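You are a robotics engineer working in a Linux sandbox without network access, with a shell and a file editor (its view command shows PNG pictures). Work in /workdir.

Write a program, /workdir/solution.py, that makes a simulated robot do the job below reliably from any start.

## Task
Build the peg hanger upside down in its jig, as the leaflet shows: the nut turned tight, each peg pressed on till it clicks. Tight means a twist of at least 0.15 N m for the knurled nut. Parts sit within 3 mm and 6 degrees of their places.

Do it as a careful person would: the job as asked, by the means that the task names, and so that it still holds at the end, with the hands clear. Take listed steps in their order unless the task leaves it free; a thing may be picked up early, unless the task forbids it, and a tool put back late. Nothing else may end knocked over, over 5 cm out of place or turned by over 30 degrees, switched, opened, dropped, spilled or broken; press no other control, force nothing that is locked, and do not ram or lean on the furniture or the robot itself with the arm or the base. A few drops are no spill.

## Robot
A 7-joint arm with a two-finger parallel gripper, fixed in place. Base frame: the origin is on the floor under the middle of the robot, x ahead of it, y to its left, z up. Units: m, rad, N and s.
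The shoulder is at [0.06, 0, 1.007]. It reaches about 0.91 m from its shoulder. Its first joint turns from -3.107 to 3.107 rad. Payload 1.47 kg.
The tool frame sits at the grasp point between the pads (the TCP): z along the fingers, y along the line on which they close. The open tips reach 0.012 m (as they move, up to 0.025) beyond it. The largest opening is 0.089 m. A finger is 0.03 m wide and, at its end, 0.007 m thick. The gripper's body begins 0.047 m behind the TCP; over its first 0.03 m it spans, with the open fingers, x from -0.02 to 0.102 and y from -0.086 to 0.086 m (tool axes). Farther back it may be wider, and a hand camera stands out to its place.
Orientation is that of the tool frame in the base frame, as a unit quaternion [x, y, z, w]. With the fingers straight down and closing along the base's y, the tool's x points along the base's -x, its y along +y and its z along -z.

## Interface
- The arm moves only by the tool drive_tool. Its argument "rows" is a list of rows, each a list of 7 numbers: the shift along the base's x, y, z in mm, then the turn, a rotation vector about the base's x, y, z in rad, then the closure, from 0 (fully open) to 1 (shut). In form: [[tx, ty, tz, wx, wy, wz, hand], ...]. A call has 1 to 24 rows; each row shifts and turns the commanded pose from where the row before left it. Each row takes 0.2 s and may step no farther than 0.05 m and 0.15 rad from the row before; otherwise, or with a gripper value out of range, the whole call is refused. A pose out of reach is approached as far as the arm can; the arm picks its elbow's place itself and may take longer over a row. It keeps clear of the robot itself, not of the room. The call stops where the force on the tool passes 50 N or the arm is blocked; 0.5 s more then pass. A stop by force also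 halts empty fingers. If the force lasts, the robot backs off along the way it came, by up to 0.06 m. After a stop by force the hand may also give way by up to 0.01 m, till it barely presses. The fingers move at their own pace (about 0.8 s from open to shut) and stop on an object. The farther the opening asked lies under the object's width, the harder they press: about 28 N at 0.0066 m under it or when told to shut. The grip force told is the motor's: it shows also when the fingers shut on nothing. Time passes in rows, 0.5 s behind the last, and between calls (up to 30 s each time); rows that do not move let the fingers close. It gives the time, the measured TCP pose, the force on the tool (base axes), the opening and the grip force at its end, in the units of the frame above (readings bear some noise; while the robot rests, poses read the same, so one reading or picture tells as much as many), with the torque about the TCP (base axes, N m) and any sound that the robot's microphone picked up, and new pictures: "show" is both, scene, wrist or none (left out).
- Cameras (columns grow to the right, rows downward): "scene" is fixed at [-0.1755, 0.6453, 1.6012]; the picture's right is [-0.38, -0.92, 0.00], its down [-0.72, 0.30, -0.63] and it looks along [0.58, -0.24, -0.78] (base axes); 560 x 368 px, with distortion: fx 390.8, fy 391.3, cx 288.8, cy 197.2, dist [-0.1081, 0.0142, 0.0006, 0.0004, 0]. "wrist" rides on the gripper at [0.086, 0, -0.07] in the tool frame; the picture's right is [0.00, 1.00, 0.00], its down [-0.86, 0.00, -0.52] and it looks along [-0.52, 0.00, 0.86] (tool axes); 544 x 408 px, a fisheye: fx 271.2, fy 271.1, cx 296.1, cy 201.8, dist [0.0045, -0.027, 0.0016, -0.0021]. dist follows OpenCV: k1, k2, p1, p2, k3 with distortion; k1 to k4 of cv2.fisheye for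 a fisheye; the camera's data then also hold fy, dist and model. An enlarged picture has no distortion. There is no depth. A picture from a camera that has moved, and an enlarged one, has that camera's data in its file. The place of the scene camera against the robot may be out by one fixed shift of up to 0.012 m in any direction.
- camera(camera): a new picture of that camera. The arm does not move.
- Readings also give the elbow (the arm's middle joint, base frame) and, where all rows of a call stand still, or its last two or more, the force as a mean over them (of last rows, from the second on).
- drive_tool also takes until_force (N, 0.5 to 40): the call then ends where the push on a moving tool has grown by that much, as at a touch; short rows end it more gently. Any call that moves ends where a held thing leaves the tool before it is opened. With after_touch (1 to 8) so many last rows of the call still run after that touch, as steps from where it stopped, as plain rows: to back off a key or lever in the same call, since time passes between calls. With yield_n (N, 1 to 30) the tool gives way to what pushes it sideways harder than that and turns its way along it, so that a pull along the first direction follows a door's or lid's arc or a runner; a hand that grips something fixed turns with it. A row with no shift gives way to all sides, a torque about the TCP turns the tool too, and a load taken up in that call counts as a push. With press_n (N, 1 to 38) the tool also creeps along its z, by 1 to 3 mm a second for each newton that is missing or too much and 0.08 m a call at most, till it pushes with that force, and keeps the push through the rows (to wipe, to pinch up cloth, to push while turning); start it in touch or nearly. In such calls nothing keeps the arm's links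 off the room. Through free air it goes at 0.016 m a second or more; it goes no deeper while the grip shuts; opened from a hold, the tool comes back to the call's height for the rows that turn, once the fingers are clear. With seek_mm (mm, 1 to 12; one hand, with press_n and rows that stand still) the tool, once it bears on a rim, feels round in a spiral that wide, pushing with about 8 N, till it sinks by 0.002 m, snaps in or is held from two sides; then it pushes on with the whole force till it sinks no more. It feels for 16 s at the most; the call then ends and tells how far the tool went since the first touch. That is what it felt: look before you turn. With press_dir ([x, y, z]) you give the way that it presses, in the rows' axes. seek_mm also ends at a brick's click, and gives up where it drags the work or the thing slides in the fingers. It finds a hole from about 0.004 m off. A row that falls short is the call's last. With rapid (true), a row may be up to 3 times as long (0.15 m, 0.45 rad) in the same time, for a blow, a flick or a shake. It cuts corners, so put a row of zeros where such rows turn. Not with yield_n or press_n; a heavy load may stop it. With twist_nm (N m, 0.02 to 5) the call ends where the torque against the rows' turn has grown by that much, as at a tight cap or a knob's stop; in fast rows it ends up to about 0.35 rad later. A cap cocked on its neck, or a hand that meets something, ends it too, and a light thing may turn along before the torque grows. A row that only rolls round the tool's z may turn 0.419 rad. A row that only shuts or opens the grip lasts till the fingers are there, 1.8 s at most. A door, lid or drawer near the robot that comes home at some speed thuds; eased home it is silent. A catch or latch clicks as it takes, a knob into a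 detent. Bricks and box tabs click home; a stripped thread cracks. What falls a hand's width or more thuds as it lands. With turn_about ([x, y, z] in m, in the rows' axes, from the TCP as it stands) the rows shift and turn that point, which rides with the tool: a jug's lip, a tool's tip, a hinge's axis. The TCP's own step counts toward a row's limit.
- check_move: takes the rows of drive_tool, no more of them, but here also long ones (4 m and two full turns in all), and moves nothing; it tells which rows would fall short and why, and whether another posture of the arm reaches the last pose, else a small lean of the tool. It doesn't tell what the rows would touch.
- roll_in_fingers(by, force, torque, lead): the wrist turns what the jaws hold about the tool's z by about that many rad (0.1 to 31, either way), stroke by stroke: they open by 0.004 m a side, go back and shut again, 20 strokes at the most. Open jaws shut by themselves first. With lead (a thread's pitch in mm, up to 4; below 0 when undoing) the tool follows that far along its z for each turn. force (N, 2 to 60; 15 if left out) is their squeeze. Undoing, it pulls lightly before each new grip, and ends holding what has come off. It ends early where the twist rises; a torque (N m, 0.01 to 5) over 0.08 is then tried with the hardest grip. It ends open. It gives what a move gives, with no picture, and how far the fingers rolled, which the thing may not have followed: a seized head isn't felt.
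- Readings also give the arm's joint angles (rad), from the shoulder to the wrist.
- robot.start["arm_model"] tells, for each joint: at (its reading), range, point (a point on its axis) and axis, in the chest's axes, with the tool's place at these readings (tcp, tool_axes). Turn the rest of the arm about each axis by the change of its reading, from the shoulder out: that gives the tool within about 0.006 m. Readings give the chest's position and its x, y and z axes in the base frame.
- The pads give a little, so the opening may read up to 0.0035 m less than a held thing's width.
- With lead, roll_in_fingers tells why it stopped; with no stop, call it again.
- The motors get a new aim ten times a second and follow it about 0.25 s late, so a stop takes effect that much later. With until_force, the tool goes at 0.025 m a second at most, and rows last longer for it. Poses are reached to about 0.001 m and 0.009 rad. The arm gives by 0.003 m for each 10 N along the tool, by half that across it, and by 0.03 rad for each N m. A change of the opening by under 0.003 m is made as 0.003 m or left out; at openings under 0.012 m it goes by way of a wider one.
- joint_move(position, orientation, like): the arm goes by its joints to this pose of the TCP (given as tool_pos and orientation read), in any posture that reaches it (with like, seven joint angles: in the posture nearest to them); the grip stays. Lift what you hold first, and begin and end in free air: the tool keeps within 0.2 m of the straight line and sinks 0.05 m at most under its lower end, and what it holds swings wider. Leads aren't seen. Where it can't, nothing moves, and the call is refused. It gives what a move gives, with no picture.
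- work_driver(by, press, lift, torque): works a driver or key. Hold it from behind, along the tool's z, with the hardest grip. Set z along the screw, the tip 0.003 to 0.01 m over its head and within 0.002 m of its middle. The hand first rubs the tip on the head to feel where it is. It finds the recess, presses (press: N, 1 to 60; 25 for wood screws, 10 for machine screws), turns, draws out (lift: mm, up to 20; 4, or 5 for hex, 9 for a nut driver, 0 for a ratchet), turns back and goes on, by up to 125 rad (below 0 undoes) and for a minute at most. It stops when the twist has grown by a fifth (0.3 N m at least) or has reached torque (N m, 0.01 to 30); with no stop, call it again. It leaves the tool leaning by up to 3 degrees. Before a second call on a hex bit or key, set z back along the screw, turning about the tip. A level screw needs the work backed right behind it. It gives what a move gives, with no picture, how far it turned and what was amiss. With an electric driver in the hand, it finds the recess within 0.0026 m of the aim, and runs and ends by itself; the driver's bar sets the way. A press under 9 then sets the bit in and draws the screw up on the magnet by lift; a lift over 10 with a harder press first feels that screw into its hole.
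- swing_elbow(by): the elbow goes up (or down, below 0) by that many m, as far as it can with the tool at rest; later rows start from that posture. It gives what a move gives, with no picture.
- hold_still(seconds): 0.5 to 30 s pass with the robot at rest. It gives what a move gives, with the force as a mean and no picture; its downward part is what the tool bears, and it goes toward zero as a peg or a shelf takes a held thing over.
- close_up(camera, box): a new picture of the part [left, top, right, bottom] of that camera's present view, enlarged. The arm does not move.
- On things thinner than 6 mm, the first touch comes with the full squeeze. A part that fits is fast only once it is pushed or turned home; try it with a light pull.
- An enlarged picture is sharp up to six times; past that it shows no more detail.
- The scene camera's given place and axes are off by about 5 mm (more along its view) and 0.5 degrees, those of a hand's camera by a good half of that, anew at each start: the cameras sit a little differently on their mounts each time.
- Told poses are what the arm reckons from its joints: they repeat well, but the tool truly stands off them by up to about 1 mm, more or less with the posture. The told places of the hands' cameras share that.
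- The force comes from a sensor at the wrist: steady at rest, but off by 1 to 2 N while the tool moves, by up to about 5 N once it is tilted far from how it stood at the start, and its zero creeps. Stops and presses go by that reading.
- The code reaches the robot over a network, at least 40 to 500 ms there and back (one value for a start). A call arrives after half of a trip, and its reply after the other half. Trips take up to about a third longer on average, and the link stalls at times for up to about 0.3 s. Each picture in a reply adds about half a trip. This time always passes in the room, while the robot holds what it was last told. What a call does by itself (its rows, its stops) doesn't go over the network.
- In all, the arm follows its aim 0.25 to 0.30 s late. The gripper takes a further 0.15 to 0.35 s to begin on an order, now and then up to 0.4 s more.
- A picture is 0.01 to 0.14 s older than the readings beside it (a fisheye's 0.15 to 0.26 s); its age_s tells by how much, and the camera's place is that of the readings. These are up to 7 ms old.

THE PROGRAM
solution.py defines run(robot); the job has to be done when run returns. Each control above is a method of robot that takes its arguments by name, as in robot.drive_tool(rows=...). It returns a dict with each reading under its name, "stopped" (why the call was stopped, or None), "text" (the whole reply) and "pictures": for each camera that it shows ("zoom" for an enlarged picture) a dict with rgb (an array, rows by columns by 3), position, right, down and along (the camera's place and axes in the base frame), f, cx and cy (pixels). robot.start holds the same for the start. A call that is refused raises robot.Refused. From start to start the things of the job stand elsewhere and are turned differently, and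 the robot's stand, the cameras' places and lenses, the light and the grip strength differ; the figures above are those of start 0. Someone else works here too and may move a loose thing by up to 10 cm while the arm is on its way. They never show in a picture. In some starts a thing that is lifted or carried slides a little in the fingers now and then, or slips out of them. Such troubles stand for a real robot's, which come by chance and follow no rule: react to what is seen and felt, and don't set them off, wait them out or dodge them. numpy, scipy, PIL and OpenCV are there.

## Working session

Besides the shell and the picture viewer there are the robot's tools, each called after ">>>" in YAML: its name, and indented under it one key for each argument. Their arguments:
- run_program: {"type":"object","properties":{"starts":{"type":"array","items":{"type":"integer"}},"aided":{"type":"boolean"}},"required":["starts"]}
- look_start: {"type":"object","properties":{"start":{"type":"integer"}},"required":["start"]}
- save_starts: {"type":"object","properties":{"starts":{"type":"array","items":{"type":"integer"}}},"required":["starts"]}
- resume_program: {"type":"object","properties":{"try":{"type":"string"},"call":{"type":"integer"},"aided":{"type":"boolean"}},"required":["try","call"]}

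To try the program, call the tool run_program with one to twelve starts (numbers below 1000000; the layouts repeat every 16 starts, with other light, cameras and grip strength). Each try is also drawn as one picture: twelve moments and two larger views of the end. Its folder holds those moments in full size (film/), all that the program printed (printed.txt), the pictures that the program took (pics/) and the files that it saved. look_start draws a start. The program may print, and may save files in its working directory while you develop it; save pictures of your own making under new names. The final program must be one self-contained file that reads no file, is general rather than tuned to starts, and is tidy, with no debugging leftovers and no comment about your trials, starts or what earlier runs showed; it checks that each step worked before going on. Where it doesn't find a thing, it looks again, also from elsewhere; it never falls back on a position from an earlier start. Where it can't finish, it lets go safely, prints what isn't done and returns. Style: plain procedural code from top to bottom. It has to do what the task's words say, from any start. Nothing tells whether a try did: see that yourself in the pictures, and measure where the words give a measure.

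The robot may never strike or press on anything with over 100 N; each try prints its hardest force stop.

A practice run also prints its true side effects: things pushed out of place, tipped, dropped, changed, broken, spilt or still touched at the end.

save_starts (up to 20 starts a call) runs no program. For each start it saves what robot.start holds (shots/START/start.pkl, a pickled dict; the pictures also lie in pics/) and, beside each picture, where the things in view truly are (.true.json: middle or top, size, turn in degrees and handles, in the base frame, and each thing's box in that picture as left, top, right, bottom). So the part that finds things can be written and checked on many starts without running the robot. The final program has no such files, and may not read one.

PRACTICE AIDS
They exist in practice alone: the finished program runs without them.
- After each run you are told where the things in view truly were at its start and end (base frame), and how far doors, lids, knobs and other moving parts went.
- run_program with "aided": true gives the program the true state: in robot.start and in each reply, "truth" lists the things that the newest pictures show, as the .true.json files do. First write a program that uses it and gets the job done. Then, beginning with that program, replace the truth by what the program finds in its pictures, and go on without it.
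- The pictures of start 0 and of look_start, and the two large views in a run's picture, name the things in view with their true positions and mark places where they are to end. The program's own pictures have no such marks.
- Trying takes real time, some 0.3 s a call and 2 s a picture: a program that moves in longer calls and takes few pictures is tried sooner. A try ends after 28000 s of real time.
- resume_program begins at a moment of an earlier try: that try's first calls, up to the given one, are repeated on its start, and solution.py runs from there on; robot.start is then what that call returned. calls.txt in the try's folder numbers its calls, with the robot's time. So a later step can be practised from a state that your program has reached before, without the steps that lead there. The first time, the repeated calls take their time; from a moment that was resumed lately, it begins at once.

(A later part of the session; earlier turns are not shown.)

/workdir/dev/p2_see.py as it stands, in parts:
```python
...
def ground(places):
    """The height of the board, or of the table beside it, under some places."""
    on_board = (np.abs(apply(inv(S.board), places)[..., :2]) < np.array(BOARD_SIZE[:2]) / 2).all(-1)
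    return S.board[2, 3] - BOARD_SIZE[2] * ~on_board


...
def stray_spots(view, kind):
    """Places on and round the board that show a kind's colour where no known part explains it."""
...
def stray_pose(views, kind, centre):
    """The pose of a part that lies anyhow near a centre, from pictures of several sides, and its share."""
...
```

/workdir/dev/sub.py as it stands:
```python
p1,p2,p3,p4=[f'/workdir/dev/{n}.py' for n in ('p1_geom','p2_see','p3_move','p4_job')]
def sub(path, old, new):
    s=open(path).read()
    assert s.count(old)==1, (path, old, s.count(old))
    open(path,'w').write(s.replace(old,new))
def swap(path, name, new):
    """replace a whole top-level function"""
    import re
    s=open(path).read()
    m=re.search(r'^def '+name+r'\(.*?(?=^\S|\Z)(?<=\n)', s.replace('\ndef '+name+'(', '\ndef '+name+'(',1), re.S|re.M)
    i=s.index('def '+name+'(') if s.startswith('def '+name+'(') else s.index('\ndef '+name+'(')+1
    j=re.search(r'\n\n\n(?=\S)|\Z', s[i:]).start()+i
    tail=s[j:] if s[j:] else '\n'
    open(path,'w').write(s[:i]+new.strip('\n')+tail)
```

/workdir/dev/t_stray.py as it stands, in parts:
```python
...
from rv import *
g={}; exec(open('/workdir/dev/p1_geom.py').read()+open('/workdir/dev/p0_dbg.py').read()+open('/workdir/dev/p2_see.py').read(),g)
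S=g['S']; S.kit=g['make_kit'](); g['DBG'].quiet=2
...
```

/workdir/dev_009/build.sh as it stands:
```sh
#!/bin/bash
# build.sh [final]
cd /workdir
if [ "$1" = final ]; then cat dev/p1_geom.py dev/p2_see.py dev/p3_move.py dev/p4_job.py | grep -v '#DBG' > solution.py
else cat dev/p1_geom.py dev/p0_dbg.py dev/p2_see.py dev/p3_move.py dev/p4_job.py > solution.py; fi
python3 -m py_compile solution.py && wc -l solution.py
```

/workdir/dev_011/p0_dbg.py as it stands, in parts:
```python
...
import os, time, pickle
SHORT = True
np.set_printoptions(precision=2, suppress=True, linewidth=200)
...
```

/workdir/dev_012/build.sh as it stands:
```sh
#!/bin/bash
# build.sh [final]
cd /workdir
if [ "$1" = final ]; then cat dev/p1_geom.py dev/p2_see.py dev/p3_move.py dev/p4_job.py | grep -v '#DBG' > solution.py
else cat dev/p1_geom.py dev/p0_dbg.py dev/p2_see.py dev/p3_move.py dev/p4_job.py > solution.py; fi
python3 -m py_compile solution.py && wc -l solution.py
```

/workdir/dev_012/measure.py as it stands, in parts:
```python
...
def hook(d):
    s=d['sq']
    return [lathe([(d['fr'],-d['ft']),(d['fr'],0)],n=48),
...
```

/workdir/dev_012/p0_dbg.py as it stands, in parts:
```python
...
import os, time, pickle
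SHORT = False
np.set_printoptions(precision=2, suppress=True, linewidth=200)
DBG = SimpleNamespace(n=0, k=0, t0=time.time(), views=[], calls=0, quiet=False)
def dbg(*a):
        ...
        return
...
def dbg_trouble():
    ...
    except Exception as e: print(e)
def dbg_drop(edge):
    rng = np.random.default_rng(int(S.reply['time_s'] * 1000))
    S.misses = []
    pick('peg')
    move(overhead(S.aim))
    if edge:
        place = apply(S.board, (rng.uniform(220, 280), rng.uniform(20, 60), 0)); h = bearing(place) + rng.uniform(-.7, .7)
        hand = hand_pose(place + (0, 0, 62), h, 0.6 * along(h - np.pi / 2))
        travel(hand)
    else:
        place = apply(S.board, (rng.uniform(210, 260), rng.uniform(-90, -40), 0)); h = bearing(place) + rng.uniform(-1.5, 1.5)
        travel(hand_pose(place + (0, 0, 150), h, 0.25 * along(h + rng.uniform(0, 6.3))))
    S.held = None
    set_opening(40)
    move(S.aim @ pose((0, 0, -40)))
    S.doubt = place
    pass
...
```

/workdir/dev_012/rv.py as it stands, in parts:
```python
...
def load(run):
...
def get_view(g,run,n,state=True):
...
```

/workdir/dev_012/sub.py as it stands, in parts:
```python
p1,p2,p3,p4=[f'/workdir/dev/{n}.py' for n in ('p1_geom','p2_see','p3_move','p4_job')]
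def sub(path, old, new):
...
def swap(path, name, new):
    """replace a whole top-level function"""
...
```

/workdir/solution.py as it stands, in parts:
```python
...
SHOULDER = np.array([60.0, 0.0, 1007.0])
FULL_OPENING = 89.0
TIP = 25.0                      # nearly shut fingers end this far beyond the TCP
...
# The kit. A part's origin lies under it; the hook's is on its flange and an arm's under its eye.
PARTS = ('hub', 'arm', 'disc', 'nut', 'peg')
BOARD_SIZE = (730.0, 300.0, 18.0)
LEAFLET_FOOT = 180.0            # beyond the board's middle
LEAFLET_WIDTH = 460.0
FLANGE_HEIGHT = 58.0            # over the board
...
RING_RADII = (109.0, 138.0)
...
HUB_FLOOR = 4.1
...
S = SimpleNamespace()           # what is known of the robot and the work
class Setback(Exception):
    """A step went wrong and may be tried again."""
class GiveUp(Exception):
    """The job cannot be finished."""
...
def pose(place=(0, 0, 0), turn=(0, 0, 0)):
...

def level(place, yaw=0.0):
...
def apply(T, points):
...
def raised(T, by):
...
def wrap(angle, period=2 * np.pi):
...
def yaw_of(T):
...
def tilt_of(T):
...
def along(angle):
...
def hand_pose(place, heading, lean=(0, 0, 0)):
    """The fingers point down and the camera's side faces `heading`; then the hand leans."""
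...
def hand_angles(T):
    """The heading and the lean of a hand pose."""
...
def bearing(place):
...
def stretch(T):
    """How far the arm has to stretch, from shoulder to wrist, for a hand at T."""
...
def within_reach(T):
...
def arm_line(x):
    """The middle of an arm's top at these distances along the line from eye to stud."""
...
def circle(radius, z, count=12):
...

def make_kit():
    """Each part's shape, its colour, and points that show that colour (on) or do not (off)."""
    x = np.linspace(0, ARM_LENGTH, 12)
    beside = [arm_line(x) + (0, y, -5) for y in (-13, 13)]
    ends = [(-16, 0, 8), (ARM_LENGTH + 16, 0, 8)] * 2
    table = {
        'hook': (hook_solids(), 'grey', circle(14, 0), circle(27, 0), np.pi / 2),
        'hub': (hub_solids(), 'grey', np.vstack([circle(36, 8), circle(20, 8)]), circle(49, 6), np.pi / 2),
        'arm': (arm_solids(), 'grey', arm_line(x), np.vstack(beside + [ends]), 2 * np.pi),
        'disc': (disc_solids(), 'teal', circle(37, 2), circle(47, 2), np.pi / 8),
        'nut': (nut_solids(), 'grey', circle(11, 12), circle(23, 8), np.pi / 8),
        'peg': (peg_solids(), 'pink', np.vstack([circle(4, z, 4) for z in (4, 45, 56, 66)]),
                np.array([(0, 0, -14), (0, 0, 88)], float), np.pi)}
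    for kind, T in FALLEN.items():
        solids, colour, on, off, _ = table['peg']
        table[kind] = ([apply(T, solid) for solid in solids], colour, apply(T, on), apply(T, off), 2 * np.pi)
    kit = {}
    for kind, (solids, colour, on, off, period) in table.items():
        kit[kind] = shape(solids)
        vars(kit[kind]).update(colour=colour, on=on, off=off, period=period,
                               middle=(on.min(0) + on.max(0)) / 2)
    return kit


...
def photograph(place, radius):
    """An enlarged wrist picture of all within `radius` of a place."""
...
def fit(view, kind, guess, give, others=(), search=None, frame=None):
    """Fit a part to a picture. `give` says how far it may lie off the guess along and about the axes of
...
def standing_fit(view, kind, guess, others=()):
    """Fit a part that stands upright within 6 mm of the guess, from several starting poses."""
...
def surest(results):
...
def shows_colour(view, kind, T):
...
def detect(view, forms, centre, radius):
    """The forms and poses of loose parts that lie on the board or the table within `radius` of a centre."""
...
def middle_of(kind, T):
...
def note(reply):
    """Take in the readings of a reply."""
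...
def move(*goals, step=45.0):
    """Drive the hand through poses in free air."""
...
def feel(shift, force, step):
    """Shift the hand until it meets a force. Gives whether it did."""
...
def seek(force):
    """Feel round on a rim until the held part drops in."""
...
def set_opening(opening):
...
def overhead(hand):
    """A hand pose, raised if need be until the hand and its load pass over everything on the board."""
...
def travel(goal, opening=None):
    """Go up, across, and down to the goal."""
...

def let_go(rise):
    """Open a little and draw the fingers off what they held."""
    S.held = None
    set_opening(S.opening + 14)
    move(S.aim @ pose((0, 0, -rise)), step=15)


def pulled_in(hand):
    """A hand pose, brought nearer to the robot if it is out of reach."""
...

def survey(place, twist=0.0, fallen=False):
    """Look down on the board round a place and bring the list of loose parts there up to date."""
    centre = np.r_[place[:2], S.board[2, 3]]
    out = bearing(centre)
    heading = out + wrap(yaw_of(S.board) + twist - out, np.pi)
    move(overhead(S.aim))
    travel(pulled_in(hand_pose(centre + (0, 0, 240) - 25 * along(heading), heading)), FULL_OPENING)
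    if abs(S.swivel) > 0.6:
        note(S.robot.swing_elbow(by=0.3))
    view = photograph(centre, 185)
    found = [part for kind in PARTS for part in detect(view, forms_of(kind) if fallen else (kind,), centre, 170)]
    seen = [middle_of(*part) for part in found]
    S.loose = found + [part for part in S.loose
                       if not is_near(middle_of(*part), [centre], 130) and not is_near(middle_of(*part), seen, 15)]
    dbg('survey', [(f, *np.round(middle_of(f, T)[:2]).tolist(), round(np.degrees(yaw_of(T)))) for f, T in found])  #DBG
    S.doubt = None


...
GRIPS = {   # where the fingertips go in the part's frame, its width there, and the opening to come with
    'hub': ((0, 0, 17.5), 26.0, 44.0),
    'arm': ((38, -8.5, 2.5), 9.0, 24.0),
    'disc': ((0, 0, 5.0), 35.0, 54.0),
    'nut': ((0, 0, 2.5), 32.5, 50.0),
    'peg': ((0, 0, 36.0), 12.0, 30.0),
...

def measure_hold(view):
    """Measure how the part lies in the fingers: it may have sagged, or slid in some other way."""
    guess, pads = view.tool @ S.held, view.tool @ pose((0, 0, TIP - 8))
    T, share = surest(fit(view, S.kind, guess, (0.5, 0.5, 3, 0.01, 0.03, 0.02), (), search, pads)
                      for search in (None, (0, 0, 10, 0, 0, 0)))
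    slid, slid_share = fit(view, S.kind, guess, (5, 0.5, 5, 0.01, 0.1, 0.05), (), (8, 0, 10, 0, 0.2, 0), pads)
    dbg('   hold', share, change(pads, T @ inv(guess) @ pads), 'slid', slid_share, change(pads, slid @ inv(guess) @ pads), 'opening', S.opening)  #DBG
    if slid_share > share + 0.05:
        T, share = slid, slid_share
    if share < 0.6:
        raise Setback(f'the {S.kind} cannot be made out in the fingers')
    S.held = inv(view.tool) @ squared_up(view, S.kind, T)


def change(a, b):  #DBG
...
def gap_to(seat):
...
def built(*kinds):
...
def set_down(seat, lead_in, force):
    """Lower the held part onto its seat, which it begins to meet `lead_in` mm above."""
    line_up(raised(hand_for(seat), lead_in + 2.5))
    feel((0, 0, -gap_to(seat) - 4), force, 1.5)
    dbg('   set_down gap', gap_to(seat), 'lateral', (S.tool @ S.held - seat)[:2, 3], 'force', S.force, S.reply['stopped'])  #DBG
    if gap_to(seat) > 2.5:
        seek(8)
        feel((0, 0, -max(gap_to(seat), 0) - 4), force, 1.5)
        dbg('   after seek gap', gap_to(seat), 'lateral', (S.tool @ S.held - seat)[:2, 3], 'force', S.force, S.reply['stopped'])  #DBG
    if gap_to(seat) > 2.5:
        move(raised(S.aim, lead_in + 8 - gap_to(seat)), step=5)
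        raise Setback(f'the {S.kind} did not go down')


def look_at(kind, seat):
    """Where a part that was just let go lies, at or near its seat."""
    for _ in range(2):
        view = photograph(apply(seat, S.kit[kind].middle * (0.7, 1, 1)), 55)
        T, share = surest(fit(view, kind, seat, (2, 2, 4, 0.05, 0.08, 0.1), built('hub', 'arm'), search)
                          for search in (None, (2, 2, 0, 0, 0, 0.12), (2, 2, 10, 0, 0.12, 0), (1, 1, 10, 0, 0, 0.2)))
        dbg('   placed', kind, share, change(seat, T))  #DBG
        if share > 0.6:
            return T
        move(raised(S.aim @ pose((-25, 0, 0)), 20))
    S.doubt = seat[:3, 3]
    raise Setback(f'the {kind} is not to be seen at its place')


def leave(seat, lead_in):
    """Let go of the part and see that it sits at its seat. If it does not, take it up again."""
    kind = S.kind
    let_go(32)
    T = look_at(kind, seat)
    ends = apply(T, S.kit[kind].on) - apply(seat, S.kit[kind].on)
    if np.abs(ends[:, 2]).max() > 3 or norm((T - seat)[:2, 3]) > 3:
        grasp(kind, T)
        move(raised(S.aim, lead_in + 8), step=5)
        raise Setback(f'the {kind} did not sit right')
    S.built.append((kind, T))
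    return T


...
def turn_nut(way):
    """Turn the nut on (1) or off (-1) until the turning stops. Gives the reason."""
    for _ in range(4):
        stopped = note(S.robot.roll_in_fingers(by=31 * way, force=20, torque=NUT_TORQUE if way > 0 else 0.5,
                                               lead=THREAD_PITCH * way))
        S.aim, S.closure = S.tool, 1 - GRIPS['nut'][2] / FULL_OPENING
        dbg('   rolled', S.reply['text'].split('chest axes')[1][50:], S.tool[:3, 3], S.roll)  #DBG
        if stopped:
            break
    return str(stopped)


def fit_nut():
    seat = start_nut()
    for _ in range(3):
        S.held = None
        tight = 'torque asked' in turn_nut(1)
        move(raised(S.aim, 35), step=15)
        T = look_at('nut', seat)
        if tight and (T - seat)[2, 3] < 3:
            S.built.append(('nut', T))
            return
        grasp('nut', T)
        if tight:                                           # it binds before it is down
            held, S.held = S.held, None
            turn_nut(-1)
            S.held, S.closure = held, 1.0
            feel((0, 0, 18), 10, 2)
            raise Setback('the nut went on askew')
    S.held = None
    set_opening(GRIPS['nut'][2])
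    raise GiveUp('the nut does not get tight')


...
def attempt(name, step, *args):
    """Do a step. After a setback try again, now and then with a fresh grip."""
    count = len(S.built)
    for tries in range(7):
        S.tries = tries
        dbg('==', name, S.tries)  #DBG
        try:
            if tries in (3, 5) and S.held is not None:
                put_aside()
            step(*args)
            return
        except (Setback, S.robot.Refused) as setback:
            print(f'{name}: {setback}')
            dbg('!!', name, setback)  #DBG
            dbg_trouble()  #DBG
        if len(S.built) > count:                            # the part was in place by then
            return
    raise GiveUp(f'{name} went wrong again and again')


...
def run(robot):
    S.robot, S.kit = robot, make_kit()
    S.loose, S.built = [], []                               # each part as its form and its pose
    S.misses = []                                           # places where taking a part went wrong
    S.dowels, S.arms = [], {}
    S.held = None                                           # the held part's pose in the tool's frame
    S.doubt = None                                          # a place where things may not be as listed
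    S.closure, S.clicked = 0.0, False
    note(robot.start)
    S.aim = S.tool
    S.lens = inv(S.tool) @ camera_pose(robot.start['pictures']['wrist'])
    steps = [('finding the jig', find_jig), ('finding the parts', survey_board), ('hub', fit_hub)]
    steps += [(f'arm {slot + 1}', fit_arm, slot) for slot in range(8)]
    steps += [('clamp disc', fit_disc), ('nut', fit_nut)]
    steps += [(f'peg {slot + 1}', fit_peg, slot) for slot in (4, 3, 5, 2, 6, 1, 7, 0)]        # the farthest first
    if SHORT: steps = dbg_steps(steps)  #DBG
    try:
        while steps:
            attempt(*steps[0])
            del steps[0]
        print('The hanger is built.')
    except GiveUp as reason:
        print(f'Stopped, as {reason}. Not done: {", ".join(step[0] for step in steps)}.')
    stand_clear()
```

```bash
cd /workdir && cat > /tmp/e1.py <<'EOF'
import sys; sys.path.insert(0,'/workdir/dev')
from sub import *
sub(p1, "PARTS = ('hub', 'arm', 'disc', 'nut', 'peg')\n", "PARTS = {'hub': 1, 'arm': 8, 'disc': 1, 'nut': 1, 'peg': 8}\n")
sub(p1, "def make_kit():\n", '''def grip(tips, width, usual=False):
    """The fingertips' pose in a part's frame and its width there. Only the usual grips serve for building."""
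    return SimpleNamespace(tips=tips, width=width, opening=width + 16, usual=usual)


def grips_on(kind):
    if kind == 'arm':
        sections = [level(arm_line(x) / (1, 1, 2), np.arctan2(*(arm_line(x - 15) - arm_line(x + 15))[1::-1]))
                    for x in (38, 52, 68)]
        usual, widths = [hand_pose((38, -8.5, 2.5), yaw_of(sections[0]))], (9.0, 13.5)
    elif kind == 'peg':
        sections = [pose((0, 0, z), (0, np.pi / 2, 0)) for z in (50, 37, 62)]
        usual, widths = [hand_pose((0, 0, 36), heading) for heading in (0, np.pi)], (12.0, 19.0)
    else:
        z, width = {'hub': (17.5, 26.0), 'disc': (5.0, 35.0), 'nut': (2.5, 32.5)}[kind]
        return [grip(hand_pose((0, 0, z), heading), width, True) for heading in np.arange(16) * np.pi / 8]
    return [grip(tips, widths[0], True) for tips in usual] + [
        grip(section @ pose(turn=(side * np.pi / 2, 0, 0)) @ hand_pose((0, 0, -4), heading), widths[side % 2])
        for section, side, heading in product(sections, range(4), (0, np.pi))]


def rests_of(kind):
    """The ways in which a part may be let go on level ground, the most nearly upright first."""
    if kind == 'peg':
        return [pose()] + [pose((0, 0, z), (0, np.pi / 2 + slope, 0)) @ level((0, 0, 0), side * np.pi / 2)
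                           for side, (z, slope) in enumerate([(12.6, 0.086), (6.85, 0.013)] * 2)]
    rolls = sorted(np.arange(-62, 63) * 0.05, key=abs) if kind == 'arm' else [0]
    return [pose(turn=(roll, 0, 0)) for roll in rolls]


def make_kit():
''')
s=open(p4).read()
i=s.index('def survey('); j=s.index('def measure_hold(')
new='''def survey(place, twist=0.0, wanted=None):
    """Look down on the board round a place and bring the list of loose parts there up to date."""
    centre = np.r_[place[:2], S.board[2, 3]]
    out = bearing(centre)
    heading = out + wrap(yaw_of(S.board) + twist - out, np.pi)
    move(overhead(S.aim))
    travel(pulled_in(hand_pose(centre + (0, 0, 240) - 25 * along(heading), heading)), FULL_OPENING)
    if abs(S.swivel) > 0.6:
        note(S.robot.swing_elbow(by=0.3))
    view = photograph(centre, 185)
    found = [(kind, T) for kind in PARTS for T in detect(view, kind, centre, 170)]
    seen = [middle_of(*part) for part in found]
    S.loose = found + [part for part in S.loose
                       if not is_near(middle_of(*part), [centre], 130) and not is_near(middle_of(*part), seen, 15)]
    dbg('survey', [(f, *np.round(middle_of(f, T)[:2]).tolist(), round(np.degrees(yaw_of(T)))) for f, T in found])  #DBG
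    S.doubt = None
    if wanted and sum(kind == wanted for kind, _ in S.built + S.loose) < PARTS[wanted]:
        find_stray(view, wanted)


def find_stray(view, kind):
    """Look from three sides at what may be a fallen part in a picture, and list the part if it is one."""
    for spot in stray_spots(view, kind):
        tries, views = is_near(spot, S.misses, 25), []
        if tries > 1:
            continue
        for heading in bearing(spot) + 0.4 * tries + np.array([-2.1, -0.2, 1.7]) * (-1 if S.roll > 0 else 1):
            travel(overhead(hand_pose(spot + (0, 0, 110) + 15 * along(heading), heading)))
            views.append(photograph(spot, 100 if kind == 'arm' else 70))
        T, share = stray_pose(views, kind, spot)
        dbg('   STRAY', kind, spot.round().tolist(), share, None if T is None else (apply(inv(S.board), middle_of(kind, T)), T[2, :3]))  #DBG
        if share > 0.62:
            S.loose.append((kind, T))
            return
        S.misses.append(spot)


def is_near(place, others, distance):
    """How many of some places lie within a distance of this one."""
    return sum(norm((place - other)[:2]) < distance for other in others)


def survey_board():
    for end in sorted(apply(S.board, [(-260, 0, 0), (260, 0, 0)]), key=lambda end: norm(end - S.tool[:3, 3])):
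        survey(end)
    S.dowels = [T[:3, 3] for kind, T in S.loose if kind == 'peg']


def find_loose(kind):
    """The pose of the loose part of a kind that is best taken next. Search if none is known."""
    def known():
        return [T for other, T in S.loose if other == kind]

    def misses(T):
        return is_near(middle_of(kind, T), S.misses, 15)

    def effort(T):
        chosen, _, room = plan_grip(kind, T)
        in_the_way = is_near(S.hook[:3, 3], apply(T, S.kit[kind].on), RING_RADII[1]) > 0
        if SHORT and tilt_of(T) > 0.1: in_the_way = True  #DBG
        return (1000 * misses(T) + 1500 * (not chosen.usual) - 3000 * in_the_way + 100 * max(0, 2 - room)
                + norm(middle_of(kind, T) - SHOULDER))

    if S.doubt is not None:
        survey(S.doubt, wanted=kind)
    spots = [(260, 0), (-260, 0), (0, 0), (-420, -40), (-330, 150), (330, 150), (420, -40)]
    for twist, patience in ((0.0, 2), (1.2, 4)):
        for u, v in spots:
            if not any(misses(T) < patience for T in known()):
                survey(apply(S.board, (u, v, 0)), twist, kind)
    if not known():
        raise GiveUp(f'no loose {kind} is to be found')
    return min(known(), key=effort)


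# ---------------------------------------------------------------- picking up and putting down

def obstacles(but=None):
    """Points on the things that the hand must keep off."""
    ring = np.vstack([circle(r, FLANGE_HEIGHT + HUB_FLOOR, 72) for r in RING_RADII])
    leaflet = [(u, LEAFLET_FOOT + 0.5 * z, z)
               for u in np.linspace(-0.5, 0.5, 24) * LEAFLET_WIDTH for z in range(0, 240, 20)]
    things = S.built + [(kind, T) for kind, T in S.loose if T is not but]
    return np.vstack([apply(S.board, ring), apply(S.board, leaflet)] + [circle(2.5, 8, 6) + at for at in S.dowels]
                     + [apply(T, S.kit[kind].points[::12]) for kind, T in things])


def clearance(hand, opening, points):
    """How near the hand comes to any of the points on its way down to a pose."""
    x, y, z = apply(inv(hand), points).T
    y, edge = np.abs(y), opening / 2
    boxes = ((-15, 15, edge - 8, edge + 7, TIP), (-15, 15, 0, edge + 14, TIP - 11),
             (-20, 20, 0, edge + 28, TIP - 34), (-20, 102, 0, 86, -47))
    return np.min([np.maximum.reduce([x0 - x, x - x1, y0 - y, y - y1, z - z1]) for x0, x1, y0, y1, z1 in boxes])


def ground_gap(hand, opening):
    """How high the fingertips' lowest corner is over the ground."""
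    corners = apply(hand, list(product((-15, 15), (-opening / 2 - 7, opening / 2 + 7), [TIP])))
    return (corners[:, 2] - ground(corners)).min()


def twist_cost(hand):
    """How far the last joint has to turn for a hand pose, and how near its ends that takes it."""
    roll = wrap(hand_angles(hand)[0] - bearing(hand[:3, 3]))
    return abs(roll - S.roll) + 0.7 * abs(roll)


def plan_grip(kind, T):
    """The grip to take a part with, the hand's pose and its room: clear of the neighbours, in reach, upright."""
    points, options = obstacles(T), []
    for order, option in enumerate(grips_on(kind)):
        tips = T @ option.tips
        place, axis = tips[:3, 3], along(bearing(tips[:3, 3]) - np.pi / 2)
        if kind != 'arm':
            axis = tips[:3, 1] * np.sign(axis @ tips[:3, 1])
        for lean in np.arange(0, 0.75, 0.03):
            hand = pose(place + (0, 0, 15 * np.sin(lean)), lean * axis) @ pose(-place) @ tips @ pose((0, 0, -TIP))
            if within_reach(hand):
                break
        sunk = max(0, 1 - ground_gap(hand, option.opening))
        hand = raised(hand, sunk)
        room, slant = clearance(hand, option.opening, points), norm(hand_angles(hand)[1])
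        cost = twist_cost(hand) + 20 * slant + 1000 * (slant > 0.95) + max(0, 8 - room) + 8 * max(0, -room) + 2 * sunk
        options.append((cost + (0 if option.usual else 25 + 0.2 * order), option, hand, room))
    return min(options, key=lambda option: option[0])[1:]


def grasp(kind, T, chosen=None):
    """Come down on a part from just above it and close the fingers on it."""
    chosen, hand = plan_grip(kind, T)[:2] if chosen is None else (chosen, T @ chosen.tips @ pose((0, 0, -TIP)))
    dbg('   grip', kind, 'room', clearance(hand, chosen.opening, obstacles(T)), 'lean', norm(hand_angles(hand)[1]), chosen.usual, chosen.width, chosen.tips[:3, 3])  #DBG
    depth = TIP + 6 - apply(inv(hand) @ T, S.kit[kind].points)[:, 2].min()
    while depth < 80 and clearance(hand @ pose((0, 0, -depth)), chosen.opening, obstacles(T)) < 1:
        depth += 10
    above = max(depth + 12, 0.8 * (S.aim - hand)[2, 3])
    S.closure = 1 - chosen.opening / FULL_OPENING
    move(hand @ pose((0, 0, -above)), hand @ pose((0, 0, -depth)))
    if feel((hand - S.aim)[:3, 3], 5, 4.5):
        short = norm((S.tool - hand)[:3, 3])
        move(raised(S.aim, 1.5))
        if short > 7:
            raise Setback(f'the fingers met something on the way to the {kind}')
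    set_opening(0)
    dbg('   gripped', S.opening, S.reply['grasp_force'], S.force)  #DBG
    if SHORT and not chosen.usual: dbg_trouble()  #DBG
    if not chosen.width - 5 < S.opening < chosen.width + 3:
        set_opening(chosen.opening)
        raise Setback(f'the fingers did not close on the {kind}')
    held = inv(S.tool) @ T
    pinch = held @ chosen.tips
    squared = pose(pinch[:3, 3] * (1, 0, 1), (np.arctan2(pinch[1, 2], pinch[2, 2]), 0, 0))      # by the pads
    S.kind, S.grip, S.held = kind, chosen, squared @ pose(-pinch[:3, 3]) @ held


def take(kind, old):
    """Look at a loose part from close by, and take it."""
    middle, (chosen, hand, _) = middle_of(kind, old), plan_grip(kind, old)
    S.loose = [part for part in S.loose if part[1] is not old]
    S.misses.append(middle)
    S.doubt = middle
    look = pulled_in(hand @ pose((-35, 0, -48)))
    if clearance(look, chosen.opening, obstacles()) < 5:
        look = raised(look, 35)
    travel(look, chosen.opening)
    view = photograph(middle, {'nut': 32, 'peg': 40, 'arm': 62}.get(kind, 54))
    near = [(S.kit[other], T) for other, T in S.loose if norm((T - old)[:3, 3]) < 80]
    if tilt_of(old) < 0.04:
        T, share = standing_fit(view, kind, old, near)
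    else:
        T, share = fit(view, kind, old, (2, 2, 0.5, 0.02, 0.02, 0.05), near, (3, 3, 0, 0, 0, 0.08), level(middle))
    dbg('   close look', kind, share, shows_colour(view, kind, T), change(old, T))  #DBG
    if share < 0.62 or shows_colour(view, kind, T) < 0.4:
        raise Setback(f'the {kind} is not where it was')
    grasp(kind, T)
    S.misses.pop()
    S.doubt = None


def strain(hand):
    """How hard a hand pose is on the arm: turned far, stretched out, or leaning other than sideways."""
    inline = hand[:3, 2] @ along(bearing(hand[:3, 3]))
    return 2 * twist_cost(hand) + 0.35 * max(0, stretch(hand @ pose((0, 0, -60))) - 540) + 250 * inline ** 2


def resting_pose():
    """How to let go of the held part on level ground: as near to upright as the hand can lean."""
    rest = min(rests_of(S.kind), key=lambda rest: max(norm(hand_angles(rest @ inv(S.held))[1]), 0.9))
    return raised(rest, -apply(rest, S.kit[S.kind].points)[:, 2].min())


def free_place(*holds):
    """The pose on the board that leaves the most room for the held part and for each of these holds on it."""
    frame = [(u, v) for u in np.linspace(-1, 1, 40) for v in (-1, 1)]
    frame = np.vstack([frame, np.fliplr(frame)]) * (np.array(BOARD_SIZE[:2]) / 2 + 40)
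    beyond = [apply(S.board, np.c_[frame, np.full(len(frame), z)]) for z in (0, 40, 80)]    # things may stand there
    points, rest = np.vstack([obstacles(), *beyond]), resting_pose()

    def merit(T):
        hands = [T @ inv(held) for held in holds]
        room = min(norm(apply(T, S.kit[S.kind].on[::2])[:, None, :2] - points[:, :2], axis=2).min(),
                   *(clearance(hand, 50, points) for hand in hands), 30)
        return room - 10 * max(0, 14 - room) - sum(map(strain, hands))

    centred = pose(-middle_of(S.kind, rest) * (1, 1, 0)) @ rest
    spots = product((-290, -255, -220, 220, 255, 290), range(-100, 81, 30), np.arange(0, 6.2, np.pi / 8))
    return max((S.board @ level((u, v, 0), yaw) @ centred for u, v, yaw in spots), key=merit)


def put_aside(*next_holds):
    """Set the held part down on a free spot of the board. Gives its pose there."""
    T = free_place(S.held, *next_holds)
    travel(raised(T @ inv(S.held), 20))
    feel((0, 0, -35), 4, 2)
    dbg('   put aside', S.kind, apply(inv(S.board), T[:3, 3]), change(T, S.tool @ S.held), 'tilt', tilt_of(T), 'gap', ground_gap(S.tool, S.opening), 'hand', hand_angles(S.tool), S.reply['joint angles'], S.force)  #DBG
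    if SHORT: dbg_trouble()  #DBG
    S.doubt = middle_of(S.kind, T)
    let_go(48, 7)
    return T


def retake_aslant():
    """Lay the held peg flat and take it again aslant, so that leaning the other way will stand it up."""
    tips = inv(resting_pose()) @ hand_pose((44, 0, 2.3), np.pi, (0, 0.96, 0)) @ pose((15, 0, 0))
    aslant = grip(tips, S.grip.width)
    T = put_aside(pose((0, 0, TIP)) @ inv(tips))
    travel(T @ tips @ pose((0, 0, -TIP - 45)), aslant.opening)
    dbg('   slant', S.reply['joint angles'])  #DBG
    dbg_trouble()  #DBG
    grasp('peg', T, aslant)


def pick(kind):
    """Have a part of a kind in the fingers, upright and by its usual grip."""
    for _ in range(5):
        if S.held is None:
            take(kind, find_loose(kind))
        if S.grip.usual and (kind != 'peg' or S.held[2, 2] < -0.92):
            return
        if kind == 'peg' and tilt_of(resting_pose()) > 1:
            retake_aslant()
        put_aside()
    raise Setback(f'the {kind} does not stay upright')


'''
open(p4,'w').write(s[:i]+new+s[j:])
sub(p4, """    if gap_to(seat) > 2.5:
        seek(8)""", """    if gap_to(seat) > 4:
        seek(8)""")
sub(p4, """    if gap_to(seat) > 2.5:
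        move(raised(S.aim, lead_in + 8 - gap""", """    if gap_to(seat) > 4:
        move(raised(S.aim, lead_in + 8 - gap""")
swap(p4,'look_at','''
def look_at(kind, seat):
    """Where a part that was just let go lies, at or near its seat."""
    searches = (None, (3, 3, 0, 0, 0, 0.14), (2, 2, 10, 0, 0.12, 0), (1, 1, 10, 0, 0, 0.2))
    for _ in range(3):
        view = photograph(apply(seat, S.kit[kind].middle * (0.7, 1, 1)), 55)
        T, share = surest(fit(view, kind, seat, (2, 2, 4, 0.05, 0.08, 0.1), built('hub', 'arm'), search, seat)
                          for search in searches)
        dbg('   placed', kind, share, change(seat, T))  #DBG
        if share > 0.6:
            return T
        move(pulled_in(raised(S.aim @ pose((-25, 0, 0)), 20)))
    S.doubt = seat[:3, 3]
    raise Setback(f'the {kind} is not to be seen at its place')
''')
sub(p4,"np.abs(ends[:, 2]).max() > 3 or norm((T - seat)[:2, 3]) > 3:","np.abs(ends[:, 2]).max() > 3.5 or norm((T - seat)[:2, 3]) > 3.5:")
sub(p4,"(T - seat)[2, 3] < 3:","(T - seat)[2, 3] < 4:")
sub(p4,"""        S.aim, S.closure = S.tool, 1 - GRIPS['nut'][2] / FULL_OPENING""","""        S.aim, S.closure = S.tool, 1 - S.grip.opening / FULL_OPENING""")
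sub(p4,"set_opening(GRIPS['nut'][2])","set_opening(S.grip.opening)")
sub(p4,"range(7):","range(9):")
sub(p4,"if tries in (3, 5) and","if tries in (3, 6) and")
sub(p4,"# each part as its form and its pose","# each part as its kind and its pose")
sub(p3,'''def let_go(rise):
    """Open a little and draw the fingers off what they held."""
    S.held = None
    set_opening(S.opening + 14)''','''def let_go(rise, wider=14):
    """Open a little and draw the fingers off what they held."""
    S.held = None
    set_opening(S.opening + wider)''')
s=open('/workdir/dev/p0_dbg.py').read()
i=s.index('def dbg_drop(')
s=s[:i]+'''def dbg_drop(kind, where):
    if S.tries: return
    rng = np.random.default_rng(int(S.reply['time_s'] * 1000))
    S.misses = []
    pick(kind)
    move(overhead(S.aim))
    side = -1 if kind == 'arm' else 1
    place = apply(S.board, (side * rng.uniform(*((90, 170) if where else (200, 270))), rng.uniform(-70, 70), 0)); h = bearing(place) + rng.uniform(-1.5, 1.5)
    lean = rng.uniform(0, .3) * along(rng.uniform(0, 6.3)) + (kind == 'arm') * rng.choice([-1, 1]) * rng.uniform(.4, .8) * along(h)
    travel(overhead(hand_pose(place, h, lean)))
    S.held = None
    set_opening(50)
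    move(raised(S.aim, 20))
    S.doubt = place
    dbg('DROPPED', kind, apply(inv(S.board), place))
def dbg_steps(steps):
    named = {s[0]: s for s in steps}
    return steps[:3] + [named['arm 1'], named['arm 5'], ('drop', dbg_drop, 'arm', 0), named['arm 3'], ('drop', dbg_drop, 'arm', 1), named['arm 6'], ('drop', dbg_drop, 'peg', 0), named['peg 5'], ('drop', dbg_drop, 'peg', 1), named['peg 3']]


'''
open('/workdir/dev/p0_dbg.py','w').write(s.replace('SHORT = False','SHORT = True'))
EOF
python3 /tmp/e1.py && dev/build.sh && grep -n "GRIPS\|FALLEN\|forms_of" solution.py; grep -h "set_down gap" runs/012_*/log.txt | awk '{print $(4+0), $5, $6}' | head -3; grep -h "set_down gap" runs/01[12]_*/log.txt | sed 's/.*set_down gap //' | awk '{print $1}' | sort -n | tail -12
```

```text
1470 solution.py
gap 1.53 lateral
gap 2.23 lateral
gap 1.89 lateral
2.73
2.78
2.9
2.95
3.43
3.57
16.11
16.85
17.16
17.43
17.83
18.42
```

```bash
cd /workdir && cat > /tmp/e2.py <<'EOF'
import sys; sys.path.insert(0,'/workdir/dev')
from sub import *
sub(p1,"""        return [pose()] + [pose((0, 0, z), (0, np.pi / 2 + slope, 0)) @ level((0, 0, 0), side * np.pi / 2)
                           for side, (z, slope) in enumerate([(12.6, 0.086), (6.85, 0.013)] * 2)]""",
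"""        return [pose()] + [pose(turn=(0, np.pi / 2 + slope, 0)) @ level((0, 0, 0), side * np.pi / 2)
                           for side, slope in enumerate((0.086, 0.013) * 2)]""")
sub(p4,"        if tries > 1:\n            continue","        if tries > 2:\n            continue")
EOF
python3 /tmp/e2.py; dev/build.sh; cat > dev/t_plan.py <<'EOF'
import sys; sys.path.insert(0,'/workdir/dev')
from rv import *
g=load(0); S=g['S']
o={}; exec(''.join(open(f'/workdir/dev_012/{n}.py').read() for n in ('p1_geom','p0_dbg','p2_see','p3_move','p4_job')),o); o['S'].kit=o['make_kit']()
for run in ['012_start52','012_start55','012_start58','012_start61']:
    get_view(g,run,9); get_view(o,run,9)
    worst=0; t=time.time()
    for kind,T in S.loose:
        c,h,r=g['plan_grip'](kind,T)
        To=[U for k,U in o['S'].loose if np.allclose(U,T)][0]
        h0,r0=o['plan_grip'](kind,To)
        d=np.abs(h-h0).max(); worst=max(worst,d)
        if d>0.05 or not c.usual: print(run,kind,d,r,r0,c.usual)
    print(run,len(S.loose),worst,time.time()-t)
globals().update({k:v for k,v in g.items() if k not in globals()})
for kind,rest in [('arm',pose(turn=(np.pi/2,0,0))),('arm',pose(turn=(-np.pi/2,0,0))),('arm',pose(turn=(np.pi-.25,0,0)))]+[('peg',r) for r in rests_of('peg')[1:]]:
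    rest=raised(rest,-apply(rest,S.kit[kind].points)[:,2].min())
    T=S.board@level((-200,100,0),0.3)@rest
    c,h,r=plan_grip(kind,T)
    S.kind,S.grip,S.held=kind,c,inv(h)@T
    t=time.time(); R=resting_pose(); F=free_place(S.held)
    print(kind,'rest z',rest[2,3].round(1),'grip',c.usual,c.width,c.tips[:3,3],'room',round(r,1),'gap',ground_gap(h,c.opening).round(1),'slant',norm(hand_angles(h)[1]).round(2),'-> tilt',tilt_of(R).round(2),'gap',ground_gap(F@inv(S.held),c.width).round(1),apply(inv(S.board),F[:3,3]),round(time.time()-t,1))
EOF
python3 dev/t_plan.py
```

```text
1470 solution.py
012_start52 arm 0.1415031646137095 2.294807520910581 2.772560266694768 True
012_start52 18 0.1415031646137095 0.344829797744751
012_start55 18 0.007416446859053849 0.28322267532348633
012_start58 18 0.006358831943117593 0.3037984371185303
012_start61 arm 0.7394218278914195 2.0570940030563634 2.4071438291740606 True
012_start61 18 0.7394218278914195 0.31878089904785156
arm rest z 13.7 grip False 13.5 [ 52.   -13.7    6.75] room 2.1 gap 1.0 slant 0.03 -> tilt 0.65 gap -4.3 [-277.98  129.55    8.28] 0.6
arm rest z 7.5 grip False 13.5 [38.47 -4.89  6.75] room 15.2 gap 10.1 slant 0.15 -> tilt 0.8 gap 3.0 [303.13   8.19   5.33] 0.6
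arm rest z 21.8 grip False 9.0 [38.   -8.86 10.75] room 11.5 gap 12.5 slant 0.08 -> tilt 1.95 gap -1.7 [-248.34 -128.89   17.71] 0.6
peg rest z 12.6 grip False 12.0 [ 4.  0. 62.] room 14.1 gap 4.3 slant 0.63 -> tilt 1.66 gap 4.3 [252.22  66.66  12.58] 0.7
peg rest z 7.0 grip False 19.0 [ 0. -4. 62.] room 16.5 gap 2.3 slant 0.71 -> tilt 1.58 gap 2.3 [252.33  66.61   6.95] 0.7
peg rest z 12.6 grip False 12.0 [-4.  0. 62.] room 14.1 gap 4.3 slant 0.63 -> tilt 1.66 gap 4.3 [252.22  66.66  12.58] 0.7
peg rest z 7.0 grip False 19.0 [-0.  4. 62.] room 16.5 gap 2.3 slant 0.71 -> tilt 1.58 gap 2.3 [252.33  66.61   6.95] 0.7
```

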